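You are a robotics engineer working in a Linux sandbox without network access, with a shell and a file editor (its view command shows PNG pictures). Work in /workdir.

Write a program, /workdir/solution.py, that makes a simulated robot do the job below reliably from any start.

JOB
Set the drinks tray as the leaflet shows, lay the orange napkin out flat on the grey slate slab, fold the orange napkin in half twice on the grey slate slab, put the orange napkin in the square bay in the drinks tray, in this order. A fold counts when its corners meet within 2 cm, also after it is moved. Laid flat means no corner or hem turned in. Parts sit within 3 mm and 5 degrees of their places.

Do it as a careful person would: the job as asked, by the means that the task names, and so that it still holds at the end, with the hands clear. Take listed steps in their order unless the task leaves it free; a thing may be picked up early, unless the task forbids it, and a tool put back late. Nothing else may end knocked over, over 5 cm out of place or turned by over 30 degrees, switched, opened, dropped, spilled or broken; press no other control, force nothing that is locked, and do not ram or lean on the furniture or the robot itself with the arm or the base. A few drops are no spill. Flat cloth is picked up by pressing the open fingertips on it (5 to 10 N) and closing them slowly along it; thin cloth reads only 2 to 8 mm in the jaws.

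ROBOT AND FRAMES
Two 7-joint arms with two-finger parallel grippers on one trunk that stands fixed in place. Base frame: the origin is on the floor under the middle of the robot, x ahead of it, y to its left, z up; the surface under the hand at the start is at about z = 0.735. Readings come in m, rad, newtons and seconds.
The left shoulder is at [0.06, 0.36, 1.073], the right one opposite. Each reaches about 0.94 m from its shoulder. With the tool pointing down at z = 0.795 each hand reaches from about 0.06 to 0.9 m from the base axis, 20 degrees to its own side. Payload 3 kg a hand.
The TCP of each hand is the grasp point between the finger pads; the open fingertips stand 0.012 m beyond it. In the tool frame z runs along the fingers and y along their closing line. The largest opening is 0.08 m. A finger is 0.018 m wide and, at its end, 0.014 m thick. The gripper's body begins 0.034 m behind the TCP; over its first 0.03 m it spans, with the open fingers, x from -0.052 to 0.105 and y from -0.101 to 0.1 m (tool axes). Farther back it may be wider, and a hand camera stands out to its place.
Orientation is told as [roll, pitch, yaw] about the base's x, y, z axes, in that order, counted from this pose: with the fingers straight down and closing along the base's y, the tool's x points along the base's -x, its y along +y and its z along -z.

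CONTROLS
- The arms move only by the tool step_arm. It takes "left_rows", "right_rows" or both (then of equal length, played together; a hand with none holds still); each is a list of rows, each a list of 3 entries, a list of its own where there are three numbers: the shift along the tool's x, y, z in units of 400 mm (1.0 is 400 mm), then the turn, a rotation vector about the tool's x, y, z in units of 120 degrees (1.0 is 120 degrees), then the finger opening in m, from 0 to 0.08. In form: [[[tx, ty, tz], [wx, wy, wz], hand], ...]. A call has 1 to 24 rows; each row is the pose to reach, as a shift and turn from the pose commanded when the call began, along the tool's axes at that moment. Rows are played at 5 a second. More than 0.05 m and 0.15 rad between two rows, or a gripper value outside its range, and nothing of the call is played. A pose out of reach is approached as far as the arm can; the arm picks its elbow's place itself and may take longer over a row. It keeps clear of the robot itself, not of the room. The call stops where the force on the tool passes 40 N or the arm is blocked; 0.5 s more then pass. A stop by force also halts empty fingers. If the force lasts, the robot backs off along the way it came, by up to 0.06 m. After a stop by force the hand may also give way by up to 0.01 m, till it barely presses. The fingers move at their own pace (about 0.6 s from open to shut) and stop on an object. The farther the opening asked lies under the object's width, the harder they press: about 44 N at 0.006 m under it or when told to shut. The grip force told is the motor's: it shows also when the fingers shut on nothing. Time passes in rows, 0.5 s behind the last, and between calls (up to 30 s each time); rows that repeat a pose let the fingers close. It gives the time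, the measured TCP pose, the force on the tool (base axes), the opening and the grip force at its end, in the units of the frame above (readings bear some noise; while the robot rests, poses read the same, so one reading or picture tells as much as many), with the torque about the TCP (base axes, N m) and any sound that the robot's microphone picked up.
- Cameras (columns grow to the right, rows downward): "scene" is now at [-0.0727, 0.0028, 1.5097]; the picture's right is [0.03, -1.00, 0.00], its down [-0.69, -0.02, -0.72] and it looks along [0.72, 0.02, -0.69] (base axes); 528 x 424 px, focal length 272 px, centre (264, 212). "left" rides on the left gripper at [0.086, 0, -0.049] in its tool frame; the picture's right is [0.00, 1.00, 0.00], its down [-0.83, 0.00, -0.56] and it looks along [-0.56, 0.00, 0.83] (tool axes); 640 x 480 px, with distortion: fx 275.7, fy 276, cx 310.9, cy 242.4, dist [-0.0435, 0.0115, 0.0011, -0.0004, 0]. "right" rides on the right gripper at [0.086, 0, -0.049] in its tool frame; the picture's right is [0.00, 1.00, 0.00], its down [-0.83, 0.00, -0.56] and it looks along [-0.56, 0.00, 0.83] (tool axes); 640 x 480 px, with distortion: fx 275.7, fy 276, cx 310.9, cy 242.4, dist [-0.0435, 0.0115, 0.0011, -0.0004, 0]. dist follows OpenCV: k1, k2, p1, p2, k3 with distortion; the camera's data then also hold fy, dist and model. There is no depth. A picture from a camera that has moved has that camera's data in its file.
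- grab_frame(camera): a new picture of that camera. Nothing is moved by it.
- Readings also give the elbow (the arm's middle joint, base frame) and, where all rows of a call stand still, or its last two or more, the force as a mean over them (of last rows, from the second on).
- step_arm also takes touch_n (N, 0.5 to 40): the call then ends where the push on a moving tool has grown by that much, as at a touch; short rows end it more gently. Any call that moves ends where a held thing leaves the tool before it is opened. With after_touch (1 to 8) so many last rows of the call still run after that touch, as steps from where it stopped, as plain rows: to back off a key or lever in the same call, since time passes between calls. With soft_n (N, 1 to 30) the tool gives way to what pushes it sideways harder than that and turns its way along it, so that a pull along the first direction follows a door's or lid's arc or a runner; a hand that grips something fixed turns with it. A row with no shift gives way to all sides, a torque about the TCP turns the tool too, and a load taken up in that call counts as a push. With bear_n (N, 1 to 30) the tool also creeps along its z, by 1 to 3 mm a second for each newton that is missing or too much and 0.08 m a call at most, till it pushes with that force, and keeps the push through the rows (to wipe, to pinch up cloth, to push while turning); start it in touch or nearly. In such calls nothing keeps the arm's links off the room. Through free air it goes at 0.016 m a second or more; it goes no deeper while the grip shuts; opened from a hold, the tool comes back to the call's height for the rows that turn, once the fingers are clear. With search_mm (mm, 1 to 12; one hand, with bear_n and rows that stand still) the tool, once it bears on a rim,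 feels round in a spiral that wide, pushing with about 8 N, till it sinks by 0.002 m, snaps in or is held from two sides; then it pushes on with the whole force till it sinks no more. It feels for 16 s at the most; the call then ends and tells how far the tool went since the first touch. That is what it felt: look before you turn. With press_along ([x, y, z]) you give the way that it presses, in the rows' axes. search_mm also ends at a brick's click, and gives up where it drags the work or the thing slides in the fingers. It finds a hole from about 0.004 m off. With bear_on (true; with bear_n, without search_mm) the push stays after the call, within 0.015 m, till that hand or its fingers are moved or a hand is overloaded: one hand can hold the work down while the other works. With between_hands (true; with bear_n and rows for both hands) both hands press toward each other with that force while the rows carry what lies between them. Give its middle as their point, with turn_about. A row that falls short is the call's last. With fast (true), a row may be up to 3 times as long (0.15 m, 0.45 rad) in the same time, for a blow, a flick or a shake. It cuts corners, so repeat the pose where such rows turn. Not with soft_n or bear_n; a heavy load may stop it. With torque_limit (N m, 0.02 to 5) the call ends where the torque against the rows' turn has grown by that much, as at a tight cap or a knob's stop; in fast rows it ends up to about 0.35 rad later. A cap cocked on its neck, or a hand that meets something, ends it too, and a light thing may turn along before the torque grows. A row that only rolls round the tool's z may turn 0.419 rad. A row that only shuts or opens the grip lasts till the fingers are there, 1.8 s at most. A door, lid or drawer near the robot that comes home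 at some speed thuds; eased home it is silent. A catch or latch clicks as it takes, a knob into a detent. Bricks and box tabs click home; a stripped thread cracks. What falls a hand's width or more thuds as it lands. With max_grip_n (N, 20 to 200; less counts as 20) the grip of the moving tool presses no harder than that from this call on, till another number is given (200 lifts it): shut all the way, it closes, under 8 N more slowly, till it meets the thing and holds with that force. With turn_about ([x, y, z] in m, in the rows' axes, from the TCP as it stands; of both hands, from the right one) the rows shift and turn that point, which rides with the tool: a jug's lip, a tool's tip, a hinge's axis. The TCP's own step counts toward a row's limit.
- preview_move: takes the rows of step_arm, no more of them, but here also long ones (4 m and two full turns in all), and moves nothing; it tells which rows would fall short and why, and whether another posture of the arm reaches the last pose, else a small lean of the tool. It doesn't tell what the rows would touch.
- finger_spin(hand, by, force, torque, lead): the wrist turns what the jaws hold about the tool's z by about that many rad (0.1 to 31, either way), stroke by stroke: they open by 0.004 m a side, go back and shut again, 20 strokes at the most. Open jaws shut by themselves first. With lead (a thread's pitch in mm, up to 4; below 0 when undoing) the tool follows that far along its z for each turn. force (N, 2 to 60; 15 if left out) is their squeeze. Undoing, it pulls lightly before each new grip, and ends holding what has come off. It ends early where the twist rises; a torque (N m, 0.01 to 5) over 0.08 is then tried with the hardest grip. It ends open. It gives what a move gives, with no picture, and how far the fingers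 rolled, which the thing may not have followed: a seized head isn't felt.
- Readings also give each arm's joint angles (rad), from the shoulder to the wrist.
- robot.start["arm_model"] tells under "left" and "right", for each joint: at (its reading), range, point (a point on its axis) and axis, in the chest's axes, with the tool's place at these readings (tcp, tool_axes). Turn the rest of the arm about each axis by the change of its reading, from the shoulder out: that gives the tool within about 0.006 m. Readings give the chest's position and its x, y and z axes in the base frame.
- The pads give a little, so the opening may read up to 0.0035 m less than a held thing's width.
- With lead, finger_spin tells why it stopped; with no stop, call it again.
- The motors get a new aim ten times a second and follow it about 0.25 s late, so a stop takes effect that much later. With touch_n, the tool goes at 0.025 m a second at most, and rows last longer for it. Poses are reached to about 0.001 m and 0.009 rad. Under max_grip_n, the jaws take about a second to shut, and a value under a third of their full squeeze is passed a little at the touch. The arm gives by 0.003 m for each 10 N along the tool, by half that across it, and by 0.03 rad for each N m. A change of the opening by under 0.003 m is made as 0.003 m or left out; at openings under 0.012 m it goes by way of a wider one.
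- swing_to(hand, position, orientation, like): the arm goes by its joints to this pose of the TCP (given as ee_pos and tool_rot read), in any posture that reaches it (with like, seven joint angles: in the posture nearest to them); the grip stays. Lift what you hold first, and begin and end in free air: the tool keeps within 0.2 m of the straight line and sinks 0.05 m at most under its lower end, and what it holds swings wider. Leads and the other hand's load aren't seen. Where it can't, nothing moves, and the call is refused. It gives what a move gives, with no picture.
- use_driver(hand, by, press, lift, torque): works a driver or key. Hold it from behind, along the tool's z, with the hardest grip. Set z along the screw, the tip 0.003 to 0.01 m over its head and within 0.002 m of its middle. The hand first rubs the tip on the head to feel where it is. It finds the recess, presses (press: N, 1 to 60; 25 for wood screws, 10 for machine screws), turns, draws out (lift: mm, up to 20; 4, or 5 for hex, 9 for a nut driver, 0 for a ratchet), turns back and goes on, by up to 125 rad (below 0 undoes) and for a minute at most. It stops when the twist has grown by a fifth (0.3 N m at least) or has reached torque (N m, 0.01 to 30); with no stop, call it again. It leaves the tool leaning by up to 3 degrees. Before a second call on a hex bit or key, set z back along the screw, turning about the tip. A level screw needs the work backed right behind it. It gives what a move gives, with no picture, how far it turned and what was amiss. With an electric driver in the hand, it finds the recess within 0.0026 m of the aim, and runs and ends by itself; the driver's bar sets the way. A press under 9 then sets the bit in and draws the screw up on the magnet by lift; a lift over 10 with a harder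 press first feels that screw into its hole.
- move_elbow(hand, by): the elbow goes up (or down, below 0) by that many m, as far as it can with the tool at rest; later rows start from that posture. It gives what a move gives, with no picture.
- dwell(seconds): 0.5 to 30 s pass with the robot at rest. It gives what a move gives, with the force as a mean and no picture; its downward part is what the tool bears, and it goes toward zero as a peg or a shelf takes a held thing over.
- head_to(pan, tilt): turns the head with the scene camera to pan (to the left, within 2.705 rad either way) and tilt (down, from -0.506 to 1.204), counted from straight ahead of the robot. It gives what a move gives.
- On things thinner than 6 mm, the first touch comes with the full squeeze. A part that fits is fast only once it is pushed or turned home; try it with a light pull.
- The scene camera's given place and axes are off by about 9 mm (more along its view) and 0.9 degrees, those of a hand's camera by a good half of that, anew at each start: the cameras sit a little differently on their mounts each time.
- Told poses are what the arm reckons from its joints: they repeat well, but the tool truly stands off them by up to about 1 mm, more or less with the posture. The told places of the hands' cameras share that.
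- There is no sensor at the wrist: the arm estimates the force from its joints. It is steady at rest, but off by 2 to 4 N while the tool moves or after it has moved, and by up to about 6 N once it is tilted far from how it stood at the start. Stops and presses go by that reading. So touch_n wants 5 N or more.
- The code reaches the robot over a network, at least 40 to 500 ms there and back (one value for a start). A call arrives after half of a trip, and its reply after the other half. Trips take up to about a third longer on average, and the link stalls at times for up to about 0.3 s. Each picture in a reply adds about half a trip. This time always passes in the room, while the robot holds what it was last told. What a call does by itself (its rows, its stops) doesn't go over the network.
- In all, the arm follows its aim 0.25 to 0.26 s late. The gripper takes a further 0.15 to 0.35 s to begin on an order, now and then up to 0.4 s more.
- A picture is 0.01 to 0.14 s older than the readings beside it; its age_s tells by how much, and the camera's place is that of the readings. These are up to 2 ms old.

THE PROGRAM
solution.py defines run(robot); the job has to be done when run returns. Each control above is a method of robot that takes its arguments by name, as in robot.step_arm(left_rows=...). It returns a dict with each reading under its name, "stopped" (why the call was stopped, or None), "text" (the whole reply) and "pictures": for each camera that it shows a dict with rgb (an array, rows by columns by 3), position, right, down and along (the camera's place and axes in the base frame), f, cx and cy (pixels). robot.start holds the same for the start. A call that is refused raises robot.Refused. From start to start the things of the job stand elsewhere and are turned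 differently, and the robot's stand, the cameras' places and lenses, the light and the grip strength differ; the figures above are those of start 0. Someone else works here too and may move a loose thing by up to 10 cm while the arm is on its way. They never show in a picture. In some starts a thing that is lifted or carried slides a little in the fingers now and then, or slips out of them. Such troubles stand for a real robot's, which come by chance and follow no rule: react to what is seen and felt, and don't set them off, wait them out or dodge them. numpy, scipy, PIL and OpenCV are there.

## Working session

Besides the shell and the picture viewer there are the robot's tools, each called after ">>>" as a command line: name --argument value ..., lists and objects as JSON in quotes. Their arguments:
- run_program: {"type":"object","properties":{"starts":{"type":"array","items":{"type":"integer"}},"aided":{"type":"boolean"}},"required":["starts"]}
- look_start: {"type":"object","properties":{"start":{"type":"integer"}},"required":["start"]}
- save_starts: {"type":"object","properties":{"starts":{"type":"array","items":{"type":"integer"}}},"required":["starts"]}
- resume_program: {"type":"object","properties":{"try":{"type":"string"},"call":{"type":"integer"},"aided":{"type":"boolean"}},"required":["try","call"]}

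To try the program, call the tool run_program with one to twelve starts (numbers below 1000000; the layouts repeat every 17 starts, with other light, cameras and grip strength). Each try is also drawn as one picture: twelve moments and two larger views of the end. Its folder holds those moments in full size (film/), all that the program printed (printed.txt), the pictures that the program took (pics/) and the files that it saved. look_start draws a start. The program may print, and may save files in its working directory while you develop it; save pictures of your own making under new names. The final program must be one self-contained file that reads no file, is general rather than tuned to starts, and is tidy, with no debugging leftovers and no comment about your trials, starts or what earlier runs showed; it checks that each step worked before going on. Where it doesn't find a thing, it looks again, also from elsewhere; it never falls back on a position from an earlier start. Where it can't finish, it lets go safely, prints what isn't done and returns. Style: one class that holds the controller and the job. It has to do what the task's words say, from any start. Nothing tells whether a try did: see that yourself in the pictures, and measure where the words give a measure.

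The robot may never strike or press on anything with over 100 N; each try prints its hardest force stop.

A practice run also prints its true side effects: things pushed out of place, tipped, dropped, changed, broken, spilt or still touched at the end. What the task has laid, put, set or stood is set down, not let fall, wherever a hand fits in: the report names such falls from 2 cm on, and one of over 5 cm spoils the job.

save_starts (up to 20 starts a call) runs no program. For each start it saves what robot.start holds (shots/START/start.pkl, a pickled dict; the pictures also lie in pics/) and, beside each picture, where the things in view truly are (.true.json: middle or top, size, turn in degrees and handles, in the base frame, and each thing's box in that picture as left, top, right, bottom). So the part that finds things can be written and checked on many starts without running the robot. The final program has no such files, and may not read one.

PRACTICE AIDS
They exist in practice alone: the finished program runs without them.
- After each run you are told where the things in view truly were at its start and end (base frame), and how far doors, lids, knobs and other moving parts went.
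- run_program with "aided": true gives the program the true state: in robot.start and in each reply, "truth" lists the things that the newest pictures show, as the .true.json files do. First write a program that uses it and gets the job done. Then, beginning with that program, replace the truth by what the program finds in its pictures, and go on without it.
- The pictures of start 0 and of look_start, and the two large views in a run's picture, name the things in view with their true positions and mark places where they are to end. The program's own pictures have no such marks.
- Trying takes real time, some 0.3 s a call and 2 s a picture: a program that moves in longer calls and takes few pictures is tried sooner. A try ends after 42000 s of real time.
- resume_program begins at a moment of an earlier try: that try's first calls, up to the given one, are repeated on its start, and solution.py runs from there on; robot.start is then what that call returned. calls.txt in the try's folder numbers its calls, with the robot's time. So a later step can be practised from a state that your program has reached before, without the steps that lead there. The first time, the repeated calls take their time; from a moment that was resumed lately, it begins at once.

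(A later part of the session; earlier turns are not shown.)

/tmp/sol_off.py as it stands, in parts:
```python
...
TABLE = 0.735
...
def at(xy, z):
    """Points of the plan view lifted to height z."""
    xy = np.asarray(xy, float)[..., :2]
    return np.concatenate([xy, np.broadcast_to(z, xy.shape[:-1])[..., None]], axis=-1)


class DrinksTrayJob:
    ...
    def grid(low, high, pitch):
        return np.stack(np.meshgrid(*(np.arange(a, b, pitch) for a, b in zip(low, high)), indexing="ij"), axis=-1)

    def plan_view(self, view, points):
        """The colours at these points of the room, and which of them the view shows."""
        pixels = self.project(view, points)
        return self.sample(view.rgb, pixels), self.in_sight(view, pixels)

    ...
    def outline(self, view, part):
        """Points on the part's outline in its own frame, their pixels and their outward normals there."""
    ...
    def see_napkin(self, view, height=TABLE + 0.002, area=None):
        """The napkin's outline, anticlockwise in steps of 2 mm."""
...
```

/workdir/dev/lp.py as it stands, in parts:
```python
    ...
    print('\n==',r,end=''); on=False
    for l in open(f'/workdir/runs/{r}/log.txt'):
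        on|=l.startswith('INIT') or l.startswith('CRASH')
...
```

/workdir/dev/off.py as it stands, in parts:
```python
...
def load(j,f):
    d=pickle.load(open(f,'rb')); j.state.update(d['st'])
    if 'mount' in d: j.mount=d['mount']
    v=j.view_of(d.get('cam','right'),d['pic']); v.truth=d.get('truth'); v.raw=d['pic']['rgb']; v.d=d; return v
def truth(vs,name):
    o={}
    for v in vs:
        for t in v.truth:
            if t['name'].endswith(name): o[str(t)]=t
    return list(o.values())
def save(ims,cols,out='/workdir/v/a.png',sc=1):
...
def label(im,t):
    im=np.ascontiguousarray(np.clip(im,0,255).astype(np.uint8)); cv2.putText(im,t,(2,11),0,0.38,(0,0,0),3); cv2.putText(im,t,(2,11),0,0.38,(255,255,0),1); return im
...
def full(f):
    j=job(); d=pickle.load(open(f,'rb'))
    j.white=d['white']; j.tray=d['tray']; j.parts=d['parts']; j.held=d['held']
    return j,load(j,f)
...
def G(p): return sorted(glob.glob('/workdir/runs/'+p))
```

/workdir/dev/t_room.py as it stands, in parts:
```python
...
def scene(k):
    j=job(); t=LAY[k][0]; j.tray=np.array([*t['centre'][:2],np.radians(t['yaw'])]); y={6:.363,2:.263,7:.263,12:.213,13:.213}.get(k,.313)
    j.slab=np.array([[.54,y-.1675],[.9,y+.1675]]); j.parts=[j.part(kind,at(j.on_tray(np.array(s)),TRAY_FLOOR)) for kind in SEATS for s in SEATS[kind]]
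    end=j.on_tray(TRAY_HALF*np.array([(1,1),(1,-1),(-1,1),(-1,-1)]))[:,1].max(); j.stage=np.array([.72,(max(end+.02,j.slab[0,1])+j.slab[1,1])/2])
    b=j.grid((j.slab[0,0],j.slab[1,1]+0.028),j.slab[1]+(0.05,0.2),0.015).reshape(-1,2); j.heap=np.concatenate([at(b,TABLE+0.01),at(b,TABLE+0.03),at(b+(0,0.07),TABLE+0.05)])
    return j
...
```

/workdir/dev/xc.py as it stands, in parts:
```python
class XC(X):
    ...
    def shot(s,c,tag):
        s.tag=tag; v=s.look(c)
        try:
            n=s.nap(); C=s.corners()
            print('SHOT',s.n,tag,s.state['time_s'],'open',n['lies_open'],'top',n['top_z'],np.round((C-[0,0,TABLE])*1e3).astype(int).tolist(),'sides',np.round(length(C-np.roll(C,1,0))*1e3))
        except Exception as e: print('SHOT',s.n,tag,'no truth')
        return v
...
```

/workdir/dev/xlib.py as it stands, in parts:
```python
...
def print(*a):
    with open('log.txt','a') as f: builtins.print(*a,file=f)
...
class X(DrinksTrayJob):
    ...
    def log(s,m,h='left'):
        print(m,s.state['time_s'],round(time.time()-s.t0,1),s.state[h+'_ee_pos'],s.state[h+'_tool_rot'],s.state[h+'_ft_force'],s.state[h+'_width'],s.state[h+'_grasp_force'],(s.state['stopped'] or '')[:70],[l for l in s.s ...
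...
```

```bash
cd /workdir && cat dev/off.py | cut -c1-240; cat > /tmp/t1.py <<'E'
exec(open('/workdir/dev/off.py').read())
ims=[]
for r,n in (('040_start109',125),('040_start110',114),('040_start117',105),('040_start106',116),('040_start108',142),('040_start111',100)):
    f=G(f'{r}/{n:03d}*.pkl')[0]; j,v=full(f); j.__dict__.update({k:x for k,x in pickle.load(open(os.path.dirname(f)+'/state.pk','rb')).items() if k in('slab','stage')})
    N=j.see_napkin(v); m=.0009
    P=j.grid((.47,N.centre[1]-.18),(.78,N.centre[1]+.18),m)[::-1,::-1]; c=j.plan_view(v,at(P,TABLE+.002))[0]
    im=label(c,r[-3:]); px=lambda q:tuple(((P[0,0]-q[:2])/m)[::-1].round().astype(int).tolist())
    for q in N.outline[::2]: cv2.circle(im,px(q),0,(0,255,0),-1)
    for q in truth([v],'napkin')[0]['own_corners']: cv2.circle(im,px(q),2,(0,0,255),-1)
    ims.append(im)
save(ims,3)
E
python3 /tmp/t1.py
```

```text
import glob,pickle,sys,os
src=''.join(open(f).read() for f in sorted(glob.glob('/workdir/dev/p[0-9]*.py')))
open('/tmp/sol_off.py','w').write(src)
exec(compile(src,'/tmp/sol_off.py','exec'),globals())
np.set_printoptions(precision=4,suppress=True,linewidth=200)
SURVEY=[0,1,19,3,5,6,24,9,10,28,12,13]
def job():
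    return DrinksTrayJob(SimpleNamespace(start=pickle.load(open('/workdir/shots/0/start.pkl','rb'))))
def load(j,f):
    d=pickle.load(open(f,'rb')); j.state.update(d['st'])
    if 'mount' in d: j.mount=d['mount']
    v=j.view_of(d.get('cam','right'),d['pic']); v.truth=d.get('truth'); v.raw=d['pic']['rgb']; v.d=d; return v
def truth(vs,name):
    o={}
    for v in vs:
        for t in v.truth:
            if t['name'].endswith(name): o[str(t)]=t
    return list(o.values())
def save(ims,cols,out='/workdir/v/a.png',sc=1):
    ims=[np.clip(i,0,255).astype(np.uint8) for i in ims]
    ims=[np.dstack([i]*3) if i.ndim==2 else i for i in ims]
    H=max(i.shape[0] for i in ims);W=max(i.shape[1] for i in ims)
    ims=[cv2.copyMakeBorder(i,0,H-i.shape[0]+1,0,W-i.shape[1]+1,0) for i in ims]
    while len(ims)%cols: ims.append(ims[0]*0)
    im=np.vstack([np.hstack(ims[i:i+cols]) for i in range(0,len(ims),cols)])[:,:,::-1]
    if sc!=1: im=cv2.resize(im,None,fx=sc,fy=sc,interpolation=cv2.INTER_AREA if sc<1 else cv2.INTER_CUBIC)
    cv2.imwrite(out,im)
def label(im,t):
    im=np.ascontiguousarray(np.clip(im,0,255).astype(np.uint8)); cv2.putText(im,t,(2,11),0,0.38,(0,0,0),3); cv2.putText(im,t,(2,11),0,0.38,(255,255,0),1); return im
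NAMES={'decanter':'decanter','stopper':'glass stopper','pot':'olive pot','lid':'pot lid','glass':'liqueur glass','ring':'stopper ring'}
def trueparts(j,vs):
    return [j.part(k,[*t['centre'][:2],t['foot_top_z'][0]]) for k,n in NAMES.items() for t in truth(vs,n)]
def survey(s):
    cal=pickle.load(open('/workdir/dev/cal.pkl','rb'))
    j=job(); j.mount=cal[s][0]; j.tray=cal[s][1]['right']
    vs=[load(j,f) for f in sorted(glob.glob(f'/workdir/runs/006_start{s}/*.pkl'))]
    j.balance_colours(vs[:5]); j.balance_colours(vs[5:8])
    return j,vs
def full(f):
    j=job(); d=pickle.load(open(f,'rb'))
    j.white=d['white']; j.tray=d['tray']; j.parts=d['parts']; j.held=d['held']
    return j,load(j,f)
def dots(im,P,c,sc=1):
    for q in P: cv2.circle(im,tuple(np.round(np.clip((q+0.5)*sc-0.5,-9999,9999)).astype(int).tolist()),1 if sc>1.5 else 0,c,-1)
def overlay(j,v,parts=None,sc=1):
    im=cv2.resize(v.raw,None,fx=sc,fy=sc,interpolation=cv2.INTER_CUBIC)
    for p in (j.parts+([j.carried(v.camera)] if j.held.get(v.camera) else []) if parts is None else parts):
        try: dots(im,j.outline(v,p)[1],(255,0,255),sc)
        except Exception as e: pass
    P=j.tray_edges(v,False)[0]; dots(im,j.project(v,at(j.on_tray(P),P[:,2])),(0,255,255),sc)
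    return im
def G(p): return sorted(glob.glob('/workdir/runs/'+p))
```

View /workdir/v/a.png

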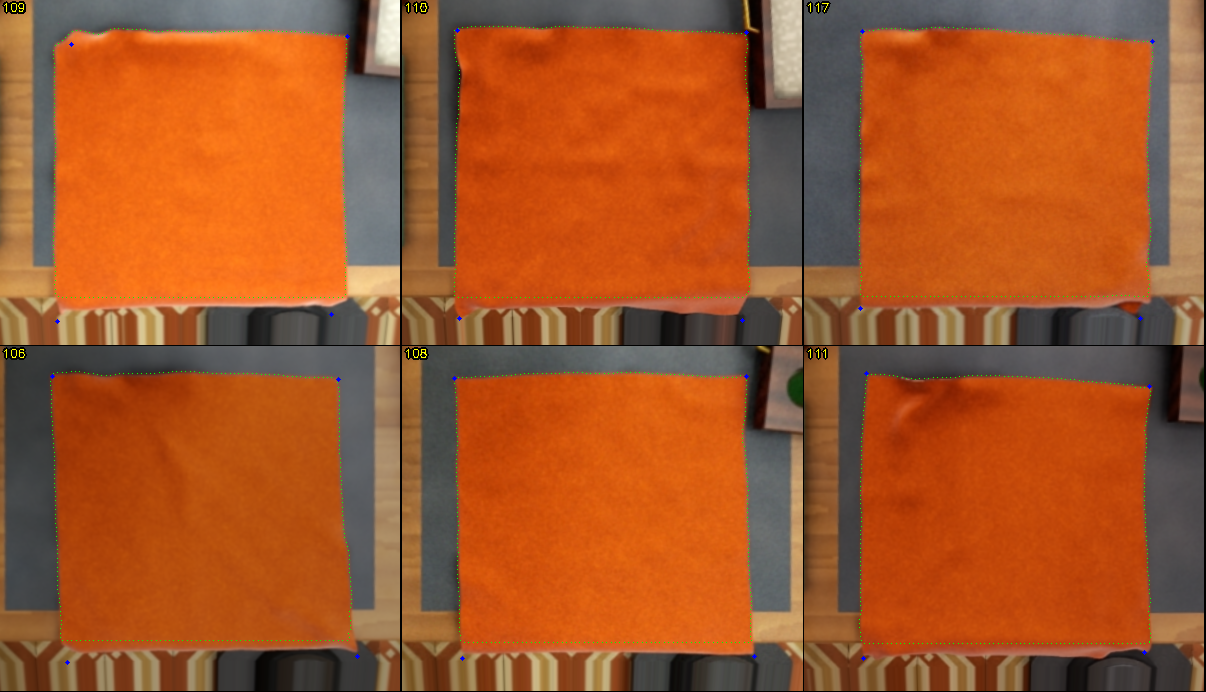

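```bash
cd /workdir && cat > dev/t_trace.py <<'E'
# t_trace.py runs: corner offsets of the two fold-1 pairs (top minus bottom) through every shot after the last flat moment
import sys,json,glob,numpy as np
for r in sys.argv[1:]:
    S=[]
    for l in open(f'/workdir/runs/{r}/log.txt'):
        if l.startswith('SHOT') and 'open' in l: S.append([l.split()[1]+l.split()[2][:1],float(l.split()[5]),np.array(json.loads(l[l.index('[['):l.index(']]')+2]))])
        elif l.startswith('REL') and ':' not in S[-1][0]: S[-1][0]+=':'+l.split()[1]
    k=max(i for i,s in enumerate(S) if s[1]>.88 and s[0][-1]=='t' and ':' not in s[0]); C=S[k][2]
    nr,nl=sorted(np.argsort(C[:,0])[:2],key=lambda i:C[i,1]); fr,fl=sorted(np.argsort(C[:,0])[2:],key=lambda i:C[i,1])
    f=lambda a:'(%d,%d,%d)'%tuple(a)
    print(r,'  L2-L1 L3-L4 [L4-L1]')
    print(' | '.join(s[0]+f(s[2][nr]-s[2][fr])+f(s[2][nl]-s[2][fl])+(f(s[2][fl]-s[2][fr]) if np.linalg.norm(s[2][fl]-s[2][fr])<50 else '') for s in S[k+4:]))
E
python3 dev/t_trace.py 040_start108 040_start112 040_start113 040_start109 040_start106
```

```text
040_start108   L2-L1 L3-L4 [L4-L1]
146s:down(-37,-7,20)(-26,-5,21) | 147t(-12,-7,15)(-3,-6,15) | 148t(6,-13,15)(6,-4,14) | 149t(6,-13,15)(6,-4,14) | 150t(6,-12,15)(5,-5,22) | 151s:shut(3,-12,15)(5,-17,-5) | 152m(5,-12,15)(1,-17,-9) | 153m:apex(5,-12,15)(1,-17,-9) | 154s:down(5,-1,11)(3,-17,-9)(-26,-8,32) | 155t(7,-2,9)(0,-22,-8)(5,-3,10) | 156t(-6,3,8)(4,22,-7)(-3,3,9) | 157t(-7,2,8)(0,23,-7)(-4,3,9) | 158t(-8,2,6)(1,23,-6)(-5,3,7) | 159s:shut(0,-1,12)(-7,17,-14)(12,6,25) | 160s(5,-4,13)(-6,22,-9)(16,-2,23) | 161s:stow(5,-4,13)(-6,22,-9)(16,-2,23) | 162s(4,-4,12)(-4,22,-9)(16,-3,22) | 163s:stow(4,-4,12)(-4,22,-9)(16,-3,22) | 164s(4,-1,13)(-5,22,-8)(16,0,21) | 165s:stow(4,-1,13)(-5,22,-8)(16,0,21) | 166b(-7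,2,5)(5,22,-5)(-3,2,8)
040_start112   L2-L1 L3-L4 [L4-L1]
122s:down(-25,-3,18)(-38,3,26) | 123t(-4,-3,3)(-15,0,8) | 124t(3,-4,3)(1,-16,6) | 125t(3,-4,3)(1,-15,6) | 126t(2,-4,3)(1,-15,9) | 127s:shut(2,-4,4)(1,-22,-1) | 128m(0,-4,3)(3,-24,-3) | 129m:apex(0,-4,3)(3,-24,-3) | 130s:down(-1,-3,3)(3,-24,-3)(-30,-4,31) | 131t(1,-4,2)(6,-17,4)(-5,3,5) | 132t(0,4,1)(-2,19,4)(5,-6,5) | 133t(-1,3,3)(-4,18,3)(3,-6,5) | 134s:shut(0,3,1)(2,20,3)(2,-8,1) | 135s(1,3,1)(0,21,2)(4,-9,1) | 136s:stow(1,3,1)(0,21,2)(4,-9,1) | 137s(1,3,1)(0,21,2)(4,-9,1) | 138s:stow(1,3,1)(0,21,2)(4,-9,1) | 139s(1,3,1)(1,21,2)(4,-9,0) | 140s:stow(1,3,1)(1,21,2)(4,-9,0) | 141b(2,3,1)(-1,21,7)(7,-10,0)
040_start113   L2-L1 L3-L4 [L4-L1]
92s:down(-19,-9,22)(-35,2,25) | 93t(-1,-6,1)(-11,-1,3) | 94t(5,0,0)(-1,-11,1) | 95t(3,1,1)(3,-11,1) | 96t(3,1,0)(3,-12,4) | 97s:shut(2,-1,1)(2,-16,0) | 98m(3,0,1)(3,-21,-4) | 99m:apex(3,0,1)(3,-20,-4) | 100s:down(4,0,1)(4,-21,-4)(-25,-11,32) | 101t(4,0,1)(6,-7,0)(-1,-6,11) | 102t(-3,1,1)(-4,9,1)(3,5,11) | 103t(-4,1,1)(-5,8,1)(3,6,11) | 104t(-3,-1,1)(-6,7,0)(-2,5,12) | 105s:shut(-2,0,5)(-2,5,2)(8,5,12) | 106s(2,-1,7)(-4,5,3)(13,5,13) | 107s:stow(2,-2,8)(-4,5,3)(13,4,14) | 108s(2,-1,8)(-3,5,3)(13,4,14) | 109s:stow(2,-1,8)(-3,5,3)(13,4,14) | 110s(4,-2,8)(-3,6,2)(18,3,14) | 111s:stow(4,-3,8)(-3,6,2)(18,2,14) | 112b(-6,1,1)(-7,6,2)(3,6,6)
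040_start109   L2-L1 L3-L4 [L4-L1]
129s:down(-28,10,18)(-15,14,26) | 130t(-4,13,5)(8,13,8) | 131t(-13,-3,5)(-14,8,7) | 132t(-13,-4,6)(-13,8,7) | 133t(-14,-4,6)(-13,4,14) | 134s:shut(-15,-3,6)(-6,-4,9) | 135m(-15,-4,6)(0,-4,10) | 136m:apex(-15,-4,6)(0,-4,10) | 137s:down(-9,-3,6)(1,-6,5)(-30,-2,24) | 138t(-8,-2,2)(5,1,-6)(-7,-5,19) | 139t(8,1,3)(-5,0,-6)(8,3,19) | 140t(7,2,9)(-5,0,-8)(6,2,26) | 141s:shut(7,0,-4)(-6,1,-1)(17,-1,12) | 142s(9,0,-3)(-7,0,-1)(20,-3,13) | 143s:stow(10,-1,-3)(-7,0,-1)(21,-3,13) | 144s(9,-2,-3)(-8,2,-1)(21,-6,13) | 145s:stow(9,-1,-3)(-8,1,-1)(21,-5,13) | 146s(8,-1,-4)(-8,1,0)(21,-5,10) | 147s:stow(8,-1,-4)(-8,1,0)(21,-5,10) | 148b(8,0,3)(-7,1,-5)(11,2,19)
040_start106   L2-L1 L3-L4 [L4-L1]
120s:down(-20,-13,23)(-29,-9,34) | 121t(1,-12,4)(-2,-9,13) | 122t(11,1,4)(10,-2,10) | 123t(11,2,4)(10,-2,10) | 124t(11,2,4)(7,-2,19) | 125s:shut(10,1,4)(6,2,-6) | 126m(10,2,4)(1,2,-9) | 127m:apex(10,2,4)(1,2,-9) | 128s:down(11,1,5)(0,1,-9)(-22,6,33) | 129t(12,2,2)(-2,-1,-2)(5,6,6) | 130t(-12,0,1)(2,1,-2)(-6,-5,6) | 131t(-12,-1,-1)(2,1,-1)(-5,-5,5) | 132s:shut(-8,-2,13)(-1,3,-5)(1,-7,15) | 133s(-10,0,8)(-1,3,-3)(2,-7,11) | 134s:stow(-10,0,8)(-1,3,-4)(2,-7,11) | 135s(-10,1,8)(-1,2,-4)(1,-6,12) | 136s:stow(-10,1,8)(-1,2,-4)(1,-6,12) | 137s(-7,-1,12)(-2,2,-6)(2,-7,13) | 138s:stow(-7,-1,11)(-2,3,-6)(2,-7,12) | 139b(-13,1,2)(1,1,-1)(-4,-4,6)
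```

```bash
cd /workdir
cat > /tmp/t2.py <<'E'
import glob,json,re,numpy as np
R=[]
for f in sorted(glob.glob('/workdir/runs/03[89]*/log.txt')+glob.glob('/workdir/runs/04*/log.txt')):
    C=None
    for l in open(f):
        if l.startswith('SHOT') and 'open' in l: o=float(l.split()[5]); C=np.array(json.loads(l[l.index('[['):l.index(']]')+2])); F=C if o>.9 and 'top' in l[:14] else F if 'F' in dir() else None
        m=re.match(r'NOTE \[(.*?)\] (\S+) \[(.*),(.*)\]',l)
        if m:
            nr,nl=sorted(np.argsort(F[:,0])[:2],key=lambda i:F[i,1]); fr,fl=sorted(np.argsort(F[:,0])[2:],key=lambda i:F[i,1])
            e=np.array(m.group(1).split(),float)*1e3; s=[float(re.sub(r'np.float64|[()]','',m.group(k)))*1e3 for k in (3,4)]
            print(f.split('/')[-2][-3:],'ex',e.round(),'stag',np.round(s),'R',C[nr]-C[fr],'L',C[nl]-C[fl])
E
python3 /tmp/t2.py | cut -c1-120
```

```text
100 ex [-6.  5.  3.] stag [15.  4.] R [-4 -8  8] L [-9 -5 11]
101 ex [-2.  3.  3.] stag [4. 6.] R [ 0 -1 14] L [-3 -3  1]
102 ex [-3.  2.  5.] stag [6. 4.] R [ 0 -4  1] L [-14  -2   9]
103 ex [-5.  3.  4.] stag [4. 4.] R [-1 -1 11] L [5 1 2]
104 ex [-2. -4.  4.] stag [8. 4.] R [-3 -2  4] L [-9  1  6]
105 ex [-2.  4.  3.] stag [12.  2.] R [1 1 9] L [-2  0  0]
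t94 ex [-10.  -2.   4.] stag [ 2. 14.] R [-6 15 15] L [-5  6  0]
t95 ex [-2. -2.  2.] stag [ 4. 12.] R [ 5 -2  7] L [-6  6  1]
t96 ex [-1. -6.  7.] stag [10.  4.] R [-4 -2  7] L [-17   5   4]
t97 ex [-10.  -3.  -1.] stag [4. 2.] R [-7  9 18] L [-2  8  0]
t98 ex [ 2. -4.  2.] stag [15. 10.] R [1 4 1] L [-4  3  6]
t99 ex [-9.  0.  2.] stag [ 4. 14.] R [-7 14 15] L [-9  6 11]
106 ex [-2.  7.  3.] stag [4. 4.] R [  1 -12   4] L [-2 -9 13]
108 ex [-1. -1. -1.] stag [18.  4.] R [-12  -7  15] L [-3 -6 15]
109 ex [-4.  3. -3.] stag [4. 4.] R [-4 13  5] L [ 8 13  8]
110 ex [-1.  3.  3.] stag [0. 6.] R [ 2 -6  0] L [ 3 -7  0]
110 ex [-1. -2. -0.] stag [14.  4.] R [-2 -2  2] L [-2 -8  1]
111 ex [-1. -4.  5.] stag [15.  6.] R [-11   0  11] L [-5 -1  6]
111 ex [2. 1. 4.] stag [12.  4.] R [-5 -2 14] L [-5 -2  9]
112 ex [-2.  0.  3.] stag [4. 4.] R [-1 -3 11] L [-1  1  2]
112 ex [-0. -1.  8.] stag [10.  4.] R [-4 -3  3] L [-15   0   8]
113 ex [-3.  0.  4.] stag [4. 6.] R [-1 -6  1] L [-11  -1   3]
115 ex [-8.  4.  2.] stag [2. 4.] R [-5 -9 11] L [-5  0  1]
117 ex [ 0. -5. -3.] stag [16.  4.] R [10  8  0] L [ 0 -1 13]
```

```bash
cd /workdir && cat > dev/t_open.py <<'E'
# t_open.py prefixes: for each open_out the trail picture and the picture after the slanting lay
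exec(open('/workdir/dev/off.py').read())
ims=[]; m=.0028; rows=[]
for p in sys.argv[1:]:
  for r in G(p+'*'):
    last=None; on=False
    for l in open(r+'/log.txt'):
        w=l.split()
        if l.startswith('DO '): on=w[1]=='open_out'; span=None; tr=None
        if on and l.startswith('SPAN'): span=float(w[1])
        if on and l.startswith('SHOT') and w[2]=='mid':
            if span is None: tr=int(w[1])
            else: rows.append((span,r,tr,int(w[1]))); on=False
for span,r,*ns in sorted(rows)[::-1][:int(os.environ.get('N',24))]:
    for n in ns:
        f=glob.glob(r+'/%03d*.pkl'%n)[0]; j,v=full(f); st=pickle.load(open(r+'/state.pk','rb'))
        P=j.grid((.49,st['slab'][0,1]-.07),(.89,st['slab'][1,1]+.03),m)[::-1,::-1]; c,seen=j.plan_view(v,at(P,TABLE+.004))
        im=label(c*(.4+.6*seen[...,None]),r[-3:]+'/%d S%d'%(n,span*1e3)); px=lambda q:tuple(((P[0,0]-q[:2])/m)[::-1].round().astype(int).tolist())
        for T in truth([v],'napkin') if v.truth else []:
            for q in T['own_corners']: cv2.circle(im,px(q),2,(0,0,255),-1)
        ims.append(im)
save(ims,8)
E
python3 dev/t_open.py 038 039 040; grep -h "^ pinch" runs/03[5-9]*/log.txt runs/04*/log.txt | awk '{for(i=1;i<=NF;i++) if ($i ~ /\]$/) k++ ; print $(14)}' | sort -g | uniq -c | head -12
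```

```text
(no output)
```

View /workdir/v/a.png

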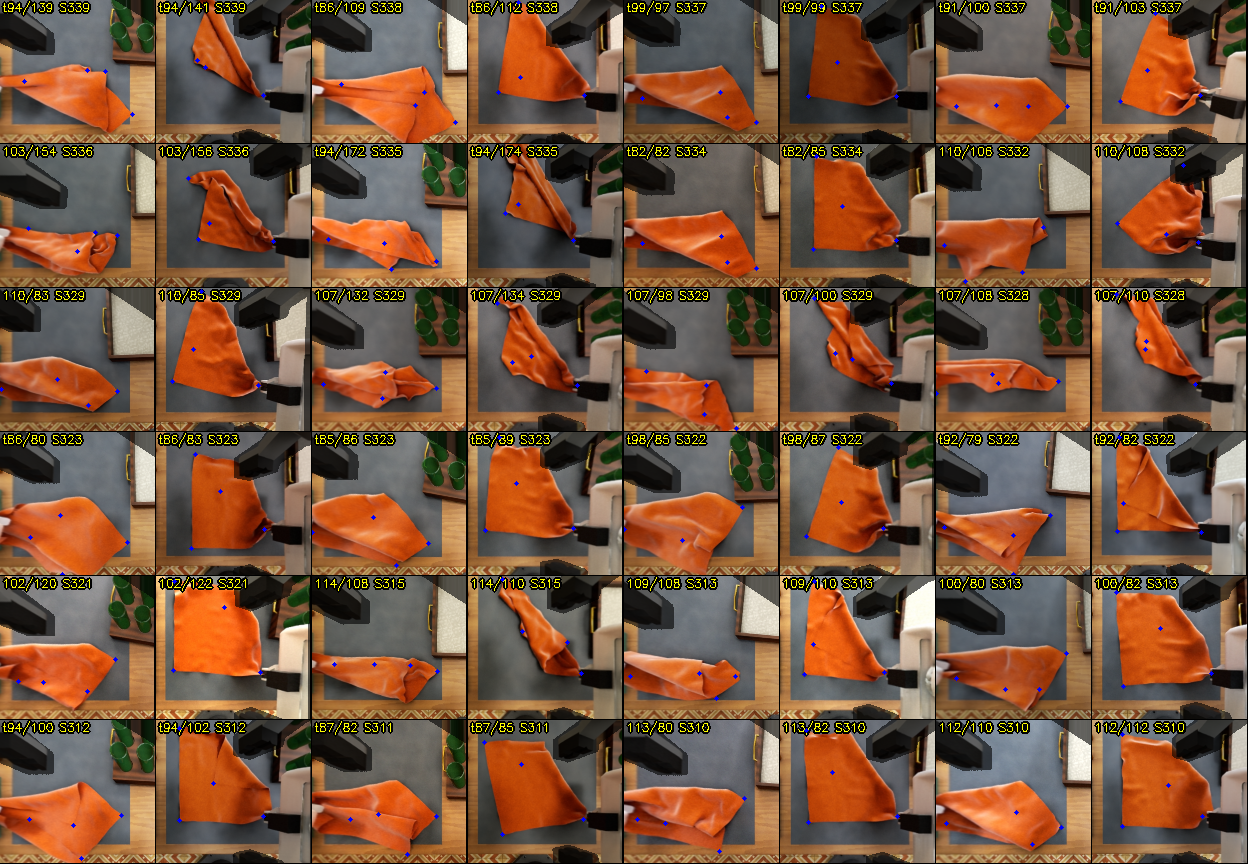

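```bash
cd /workdir
cat > /tmp/t3.py <<'E'
import json,glob,numpy as np
for k in range(17):
    f=glob.glob(f'/workdir/shots/{k}/pics/*scene.true.json')
    if not f: continue
    T=json.load(open(f[0])); T=T if isinstance(T,list) else T.get('things',T)
    s=[t for t in T if 'slab' in t['name']][0]; tr=[t for t in T if t['name'].endswith('drinks tray')][0]
    c=lambda t:np.array(t.get('centre',t.get('top')))
    o=[(t['name'][:18],np.round(c(t)-[0,c(s)[1]+.1675,.735],3).tolist(),t.get('size')) for t in T if c(t)[1]>c(s)[1]+.15 and c(t)[1]<c(s)[1]+.45 and c(t)[2]>.7 and c(t)[0]<1]
    print(k,'tray x %.3f free %.3f'%(c(tr)[0]-.102,c(s)[1]+.1675-c(tr)[1]-.195),o)
E
python3 /tmp/t3.py | cut -c1-260; grep -h "pinch" runs/04*/log.txt | head -2 | cut -c1-200; sed -n '/def make_room_for/,/^$/p;/def park/,/^$/p;/def travel/,/^$/p' dev/p*.py
```

```text
0 tray x 0.680 free 0.304 []
1 tray x 0.682 free 0.345 [('brass acorn cap', [0.785, 0.034, 0.012], [0.018, 0.018, 0.024])]
2 tray x 0.666 free 0.356 []
3 tray x 0.694 free 0.329 [('brass acorn cap', [0.785, 0.034, 0.012], [0.018, 0.018, 0.024]), ('green roof', [0.645, 0.116, 0.024], [0.172, 0.172, 0.049])]
4 tray x 0.685 free 0.377 [('brass acorn cap', [0.785, 0.034, 0.012], [0.018, 0.018, 0.024])]
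5 tray x 0.695 free 0.283 []
pinch 644.2 748.3 [0.6496, 0.2271, 0.7484] [0.007, 0.0, -0.906] [-0.1, 0.4, 8.0] 0.0025 7.3  []
pinch 682.1 859.9 [0.522, 0.1935, 0.7491] [-0.013, -0.007, 2.205] [2.4, 1.0, 6.7] 0.0022 11.4  []
    def travel(self, hand, position, axes, opening=None):
        """Rise as little as clears everything on the way, go over and sink to the pose."""
        position, (here, facing) = np.asarray(position, float), self.pose(hand)
        points = self.obstacles()
        lowest = max(here[2], position[2])
        for height in np.arange(lowest, max(lowest, 1.06) + 0.001, 0.015):
            route = self.sweep(hand, (at(here, height), facing), (at(position, height), axes), 16)
            if all(self.passes(hand, pose, points) for pose in route):
                break
        rise = self.line(self.pose(hand), route[0], self.rows_needed(self.pose(hand), route[0], 0.03), self.opening[hand])
        opening = self.opening[hand] if opening is None else opening
        rows = sum(max(length(b[0] - a[0]) / 0.04, length(turn_between(a[1], b[1])) / 0.13) for a, b in zip(route, route[1:]))
        over = [(*pose, opening) for pose in self.sweep(hand, route[0], route[-1], int(rows) + 2)]
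        sink = self.line(route[-1], (position, axes), self.rows_needed(route[-1], (position, axes), 0.025), opening)
        return self.play({hand: rise + over + over[-1:] + sink})

    def park(self, hand):
        """Bring a hand out of the way, and its arm back to an easy posture."""
        rest = np.array([0.38, SIDE[hand] * 0.56, 1.03])
        axes = attitude(self.easy_yaw(hand, rest))
        if length(self.pose(hand)[0] - rest) > 0.02:
            self.travel(hand, rest, axes)
        x, _, z = self.pose(hand)[0]
        if z > TABLE + (0.08 if x < 0.52 else 0.2) and np.abs(np.subtract(self.state[hand + "_joint angles"], REST_POSTURE)).max() > 0.5:
            if not self.swing_arm(hand, rest, axes, REST_POSTURE) and self.swing_arm(hand, rest, axes):
                self.swing_arm(hand, rest, axes, REST_POSTURE)

    def make_room_for(self, hand):
        self.park(OTHER[hand])
        joints = self.state[hand + "_joint angles"]
        if (abs(joints[2]) > 1.0 or abs(joints[4]) > 2.0) and not self.held[hand] and hand not in self.pinching:
            self.park(hand)
Traceback (most recent call last):
  File "/tmp/t3.py", line 6, in <module>
    s=[t for t in T if 'slab' in t['name']][0]; tr=[t for t in T if t['name'].endswith('drinks tray')][0]
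      ~~~~~~~~~~~~~~~~~~~~~~~~~~~~~~~~~~~~~^^^
IndexError: list index out of range
```

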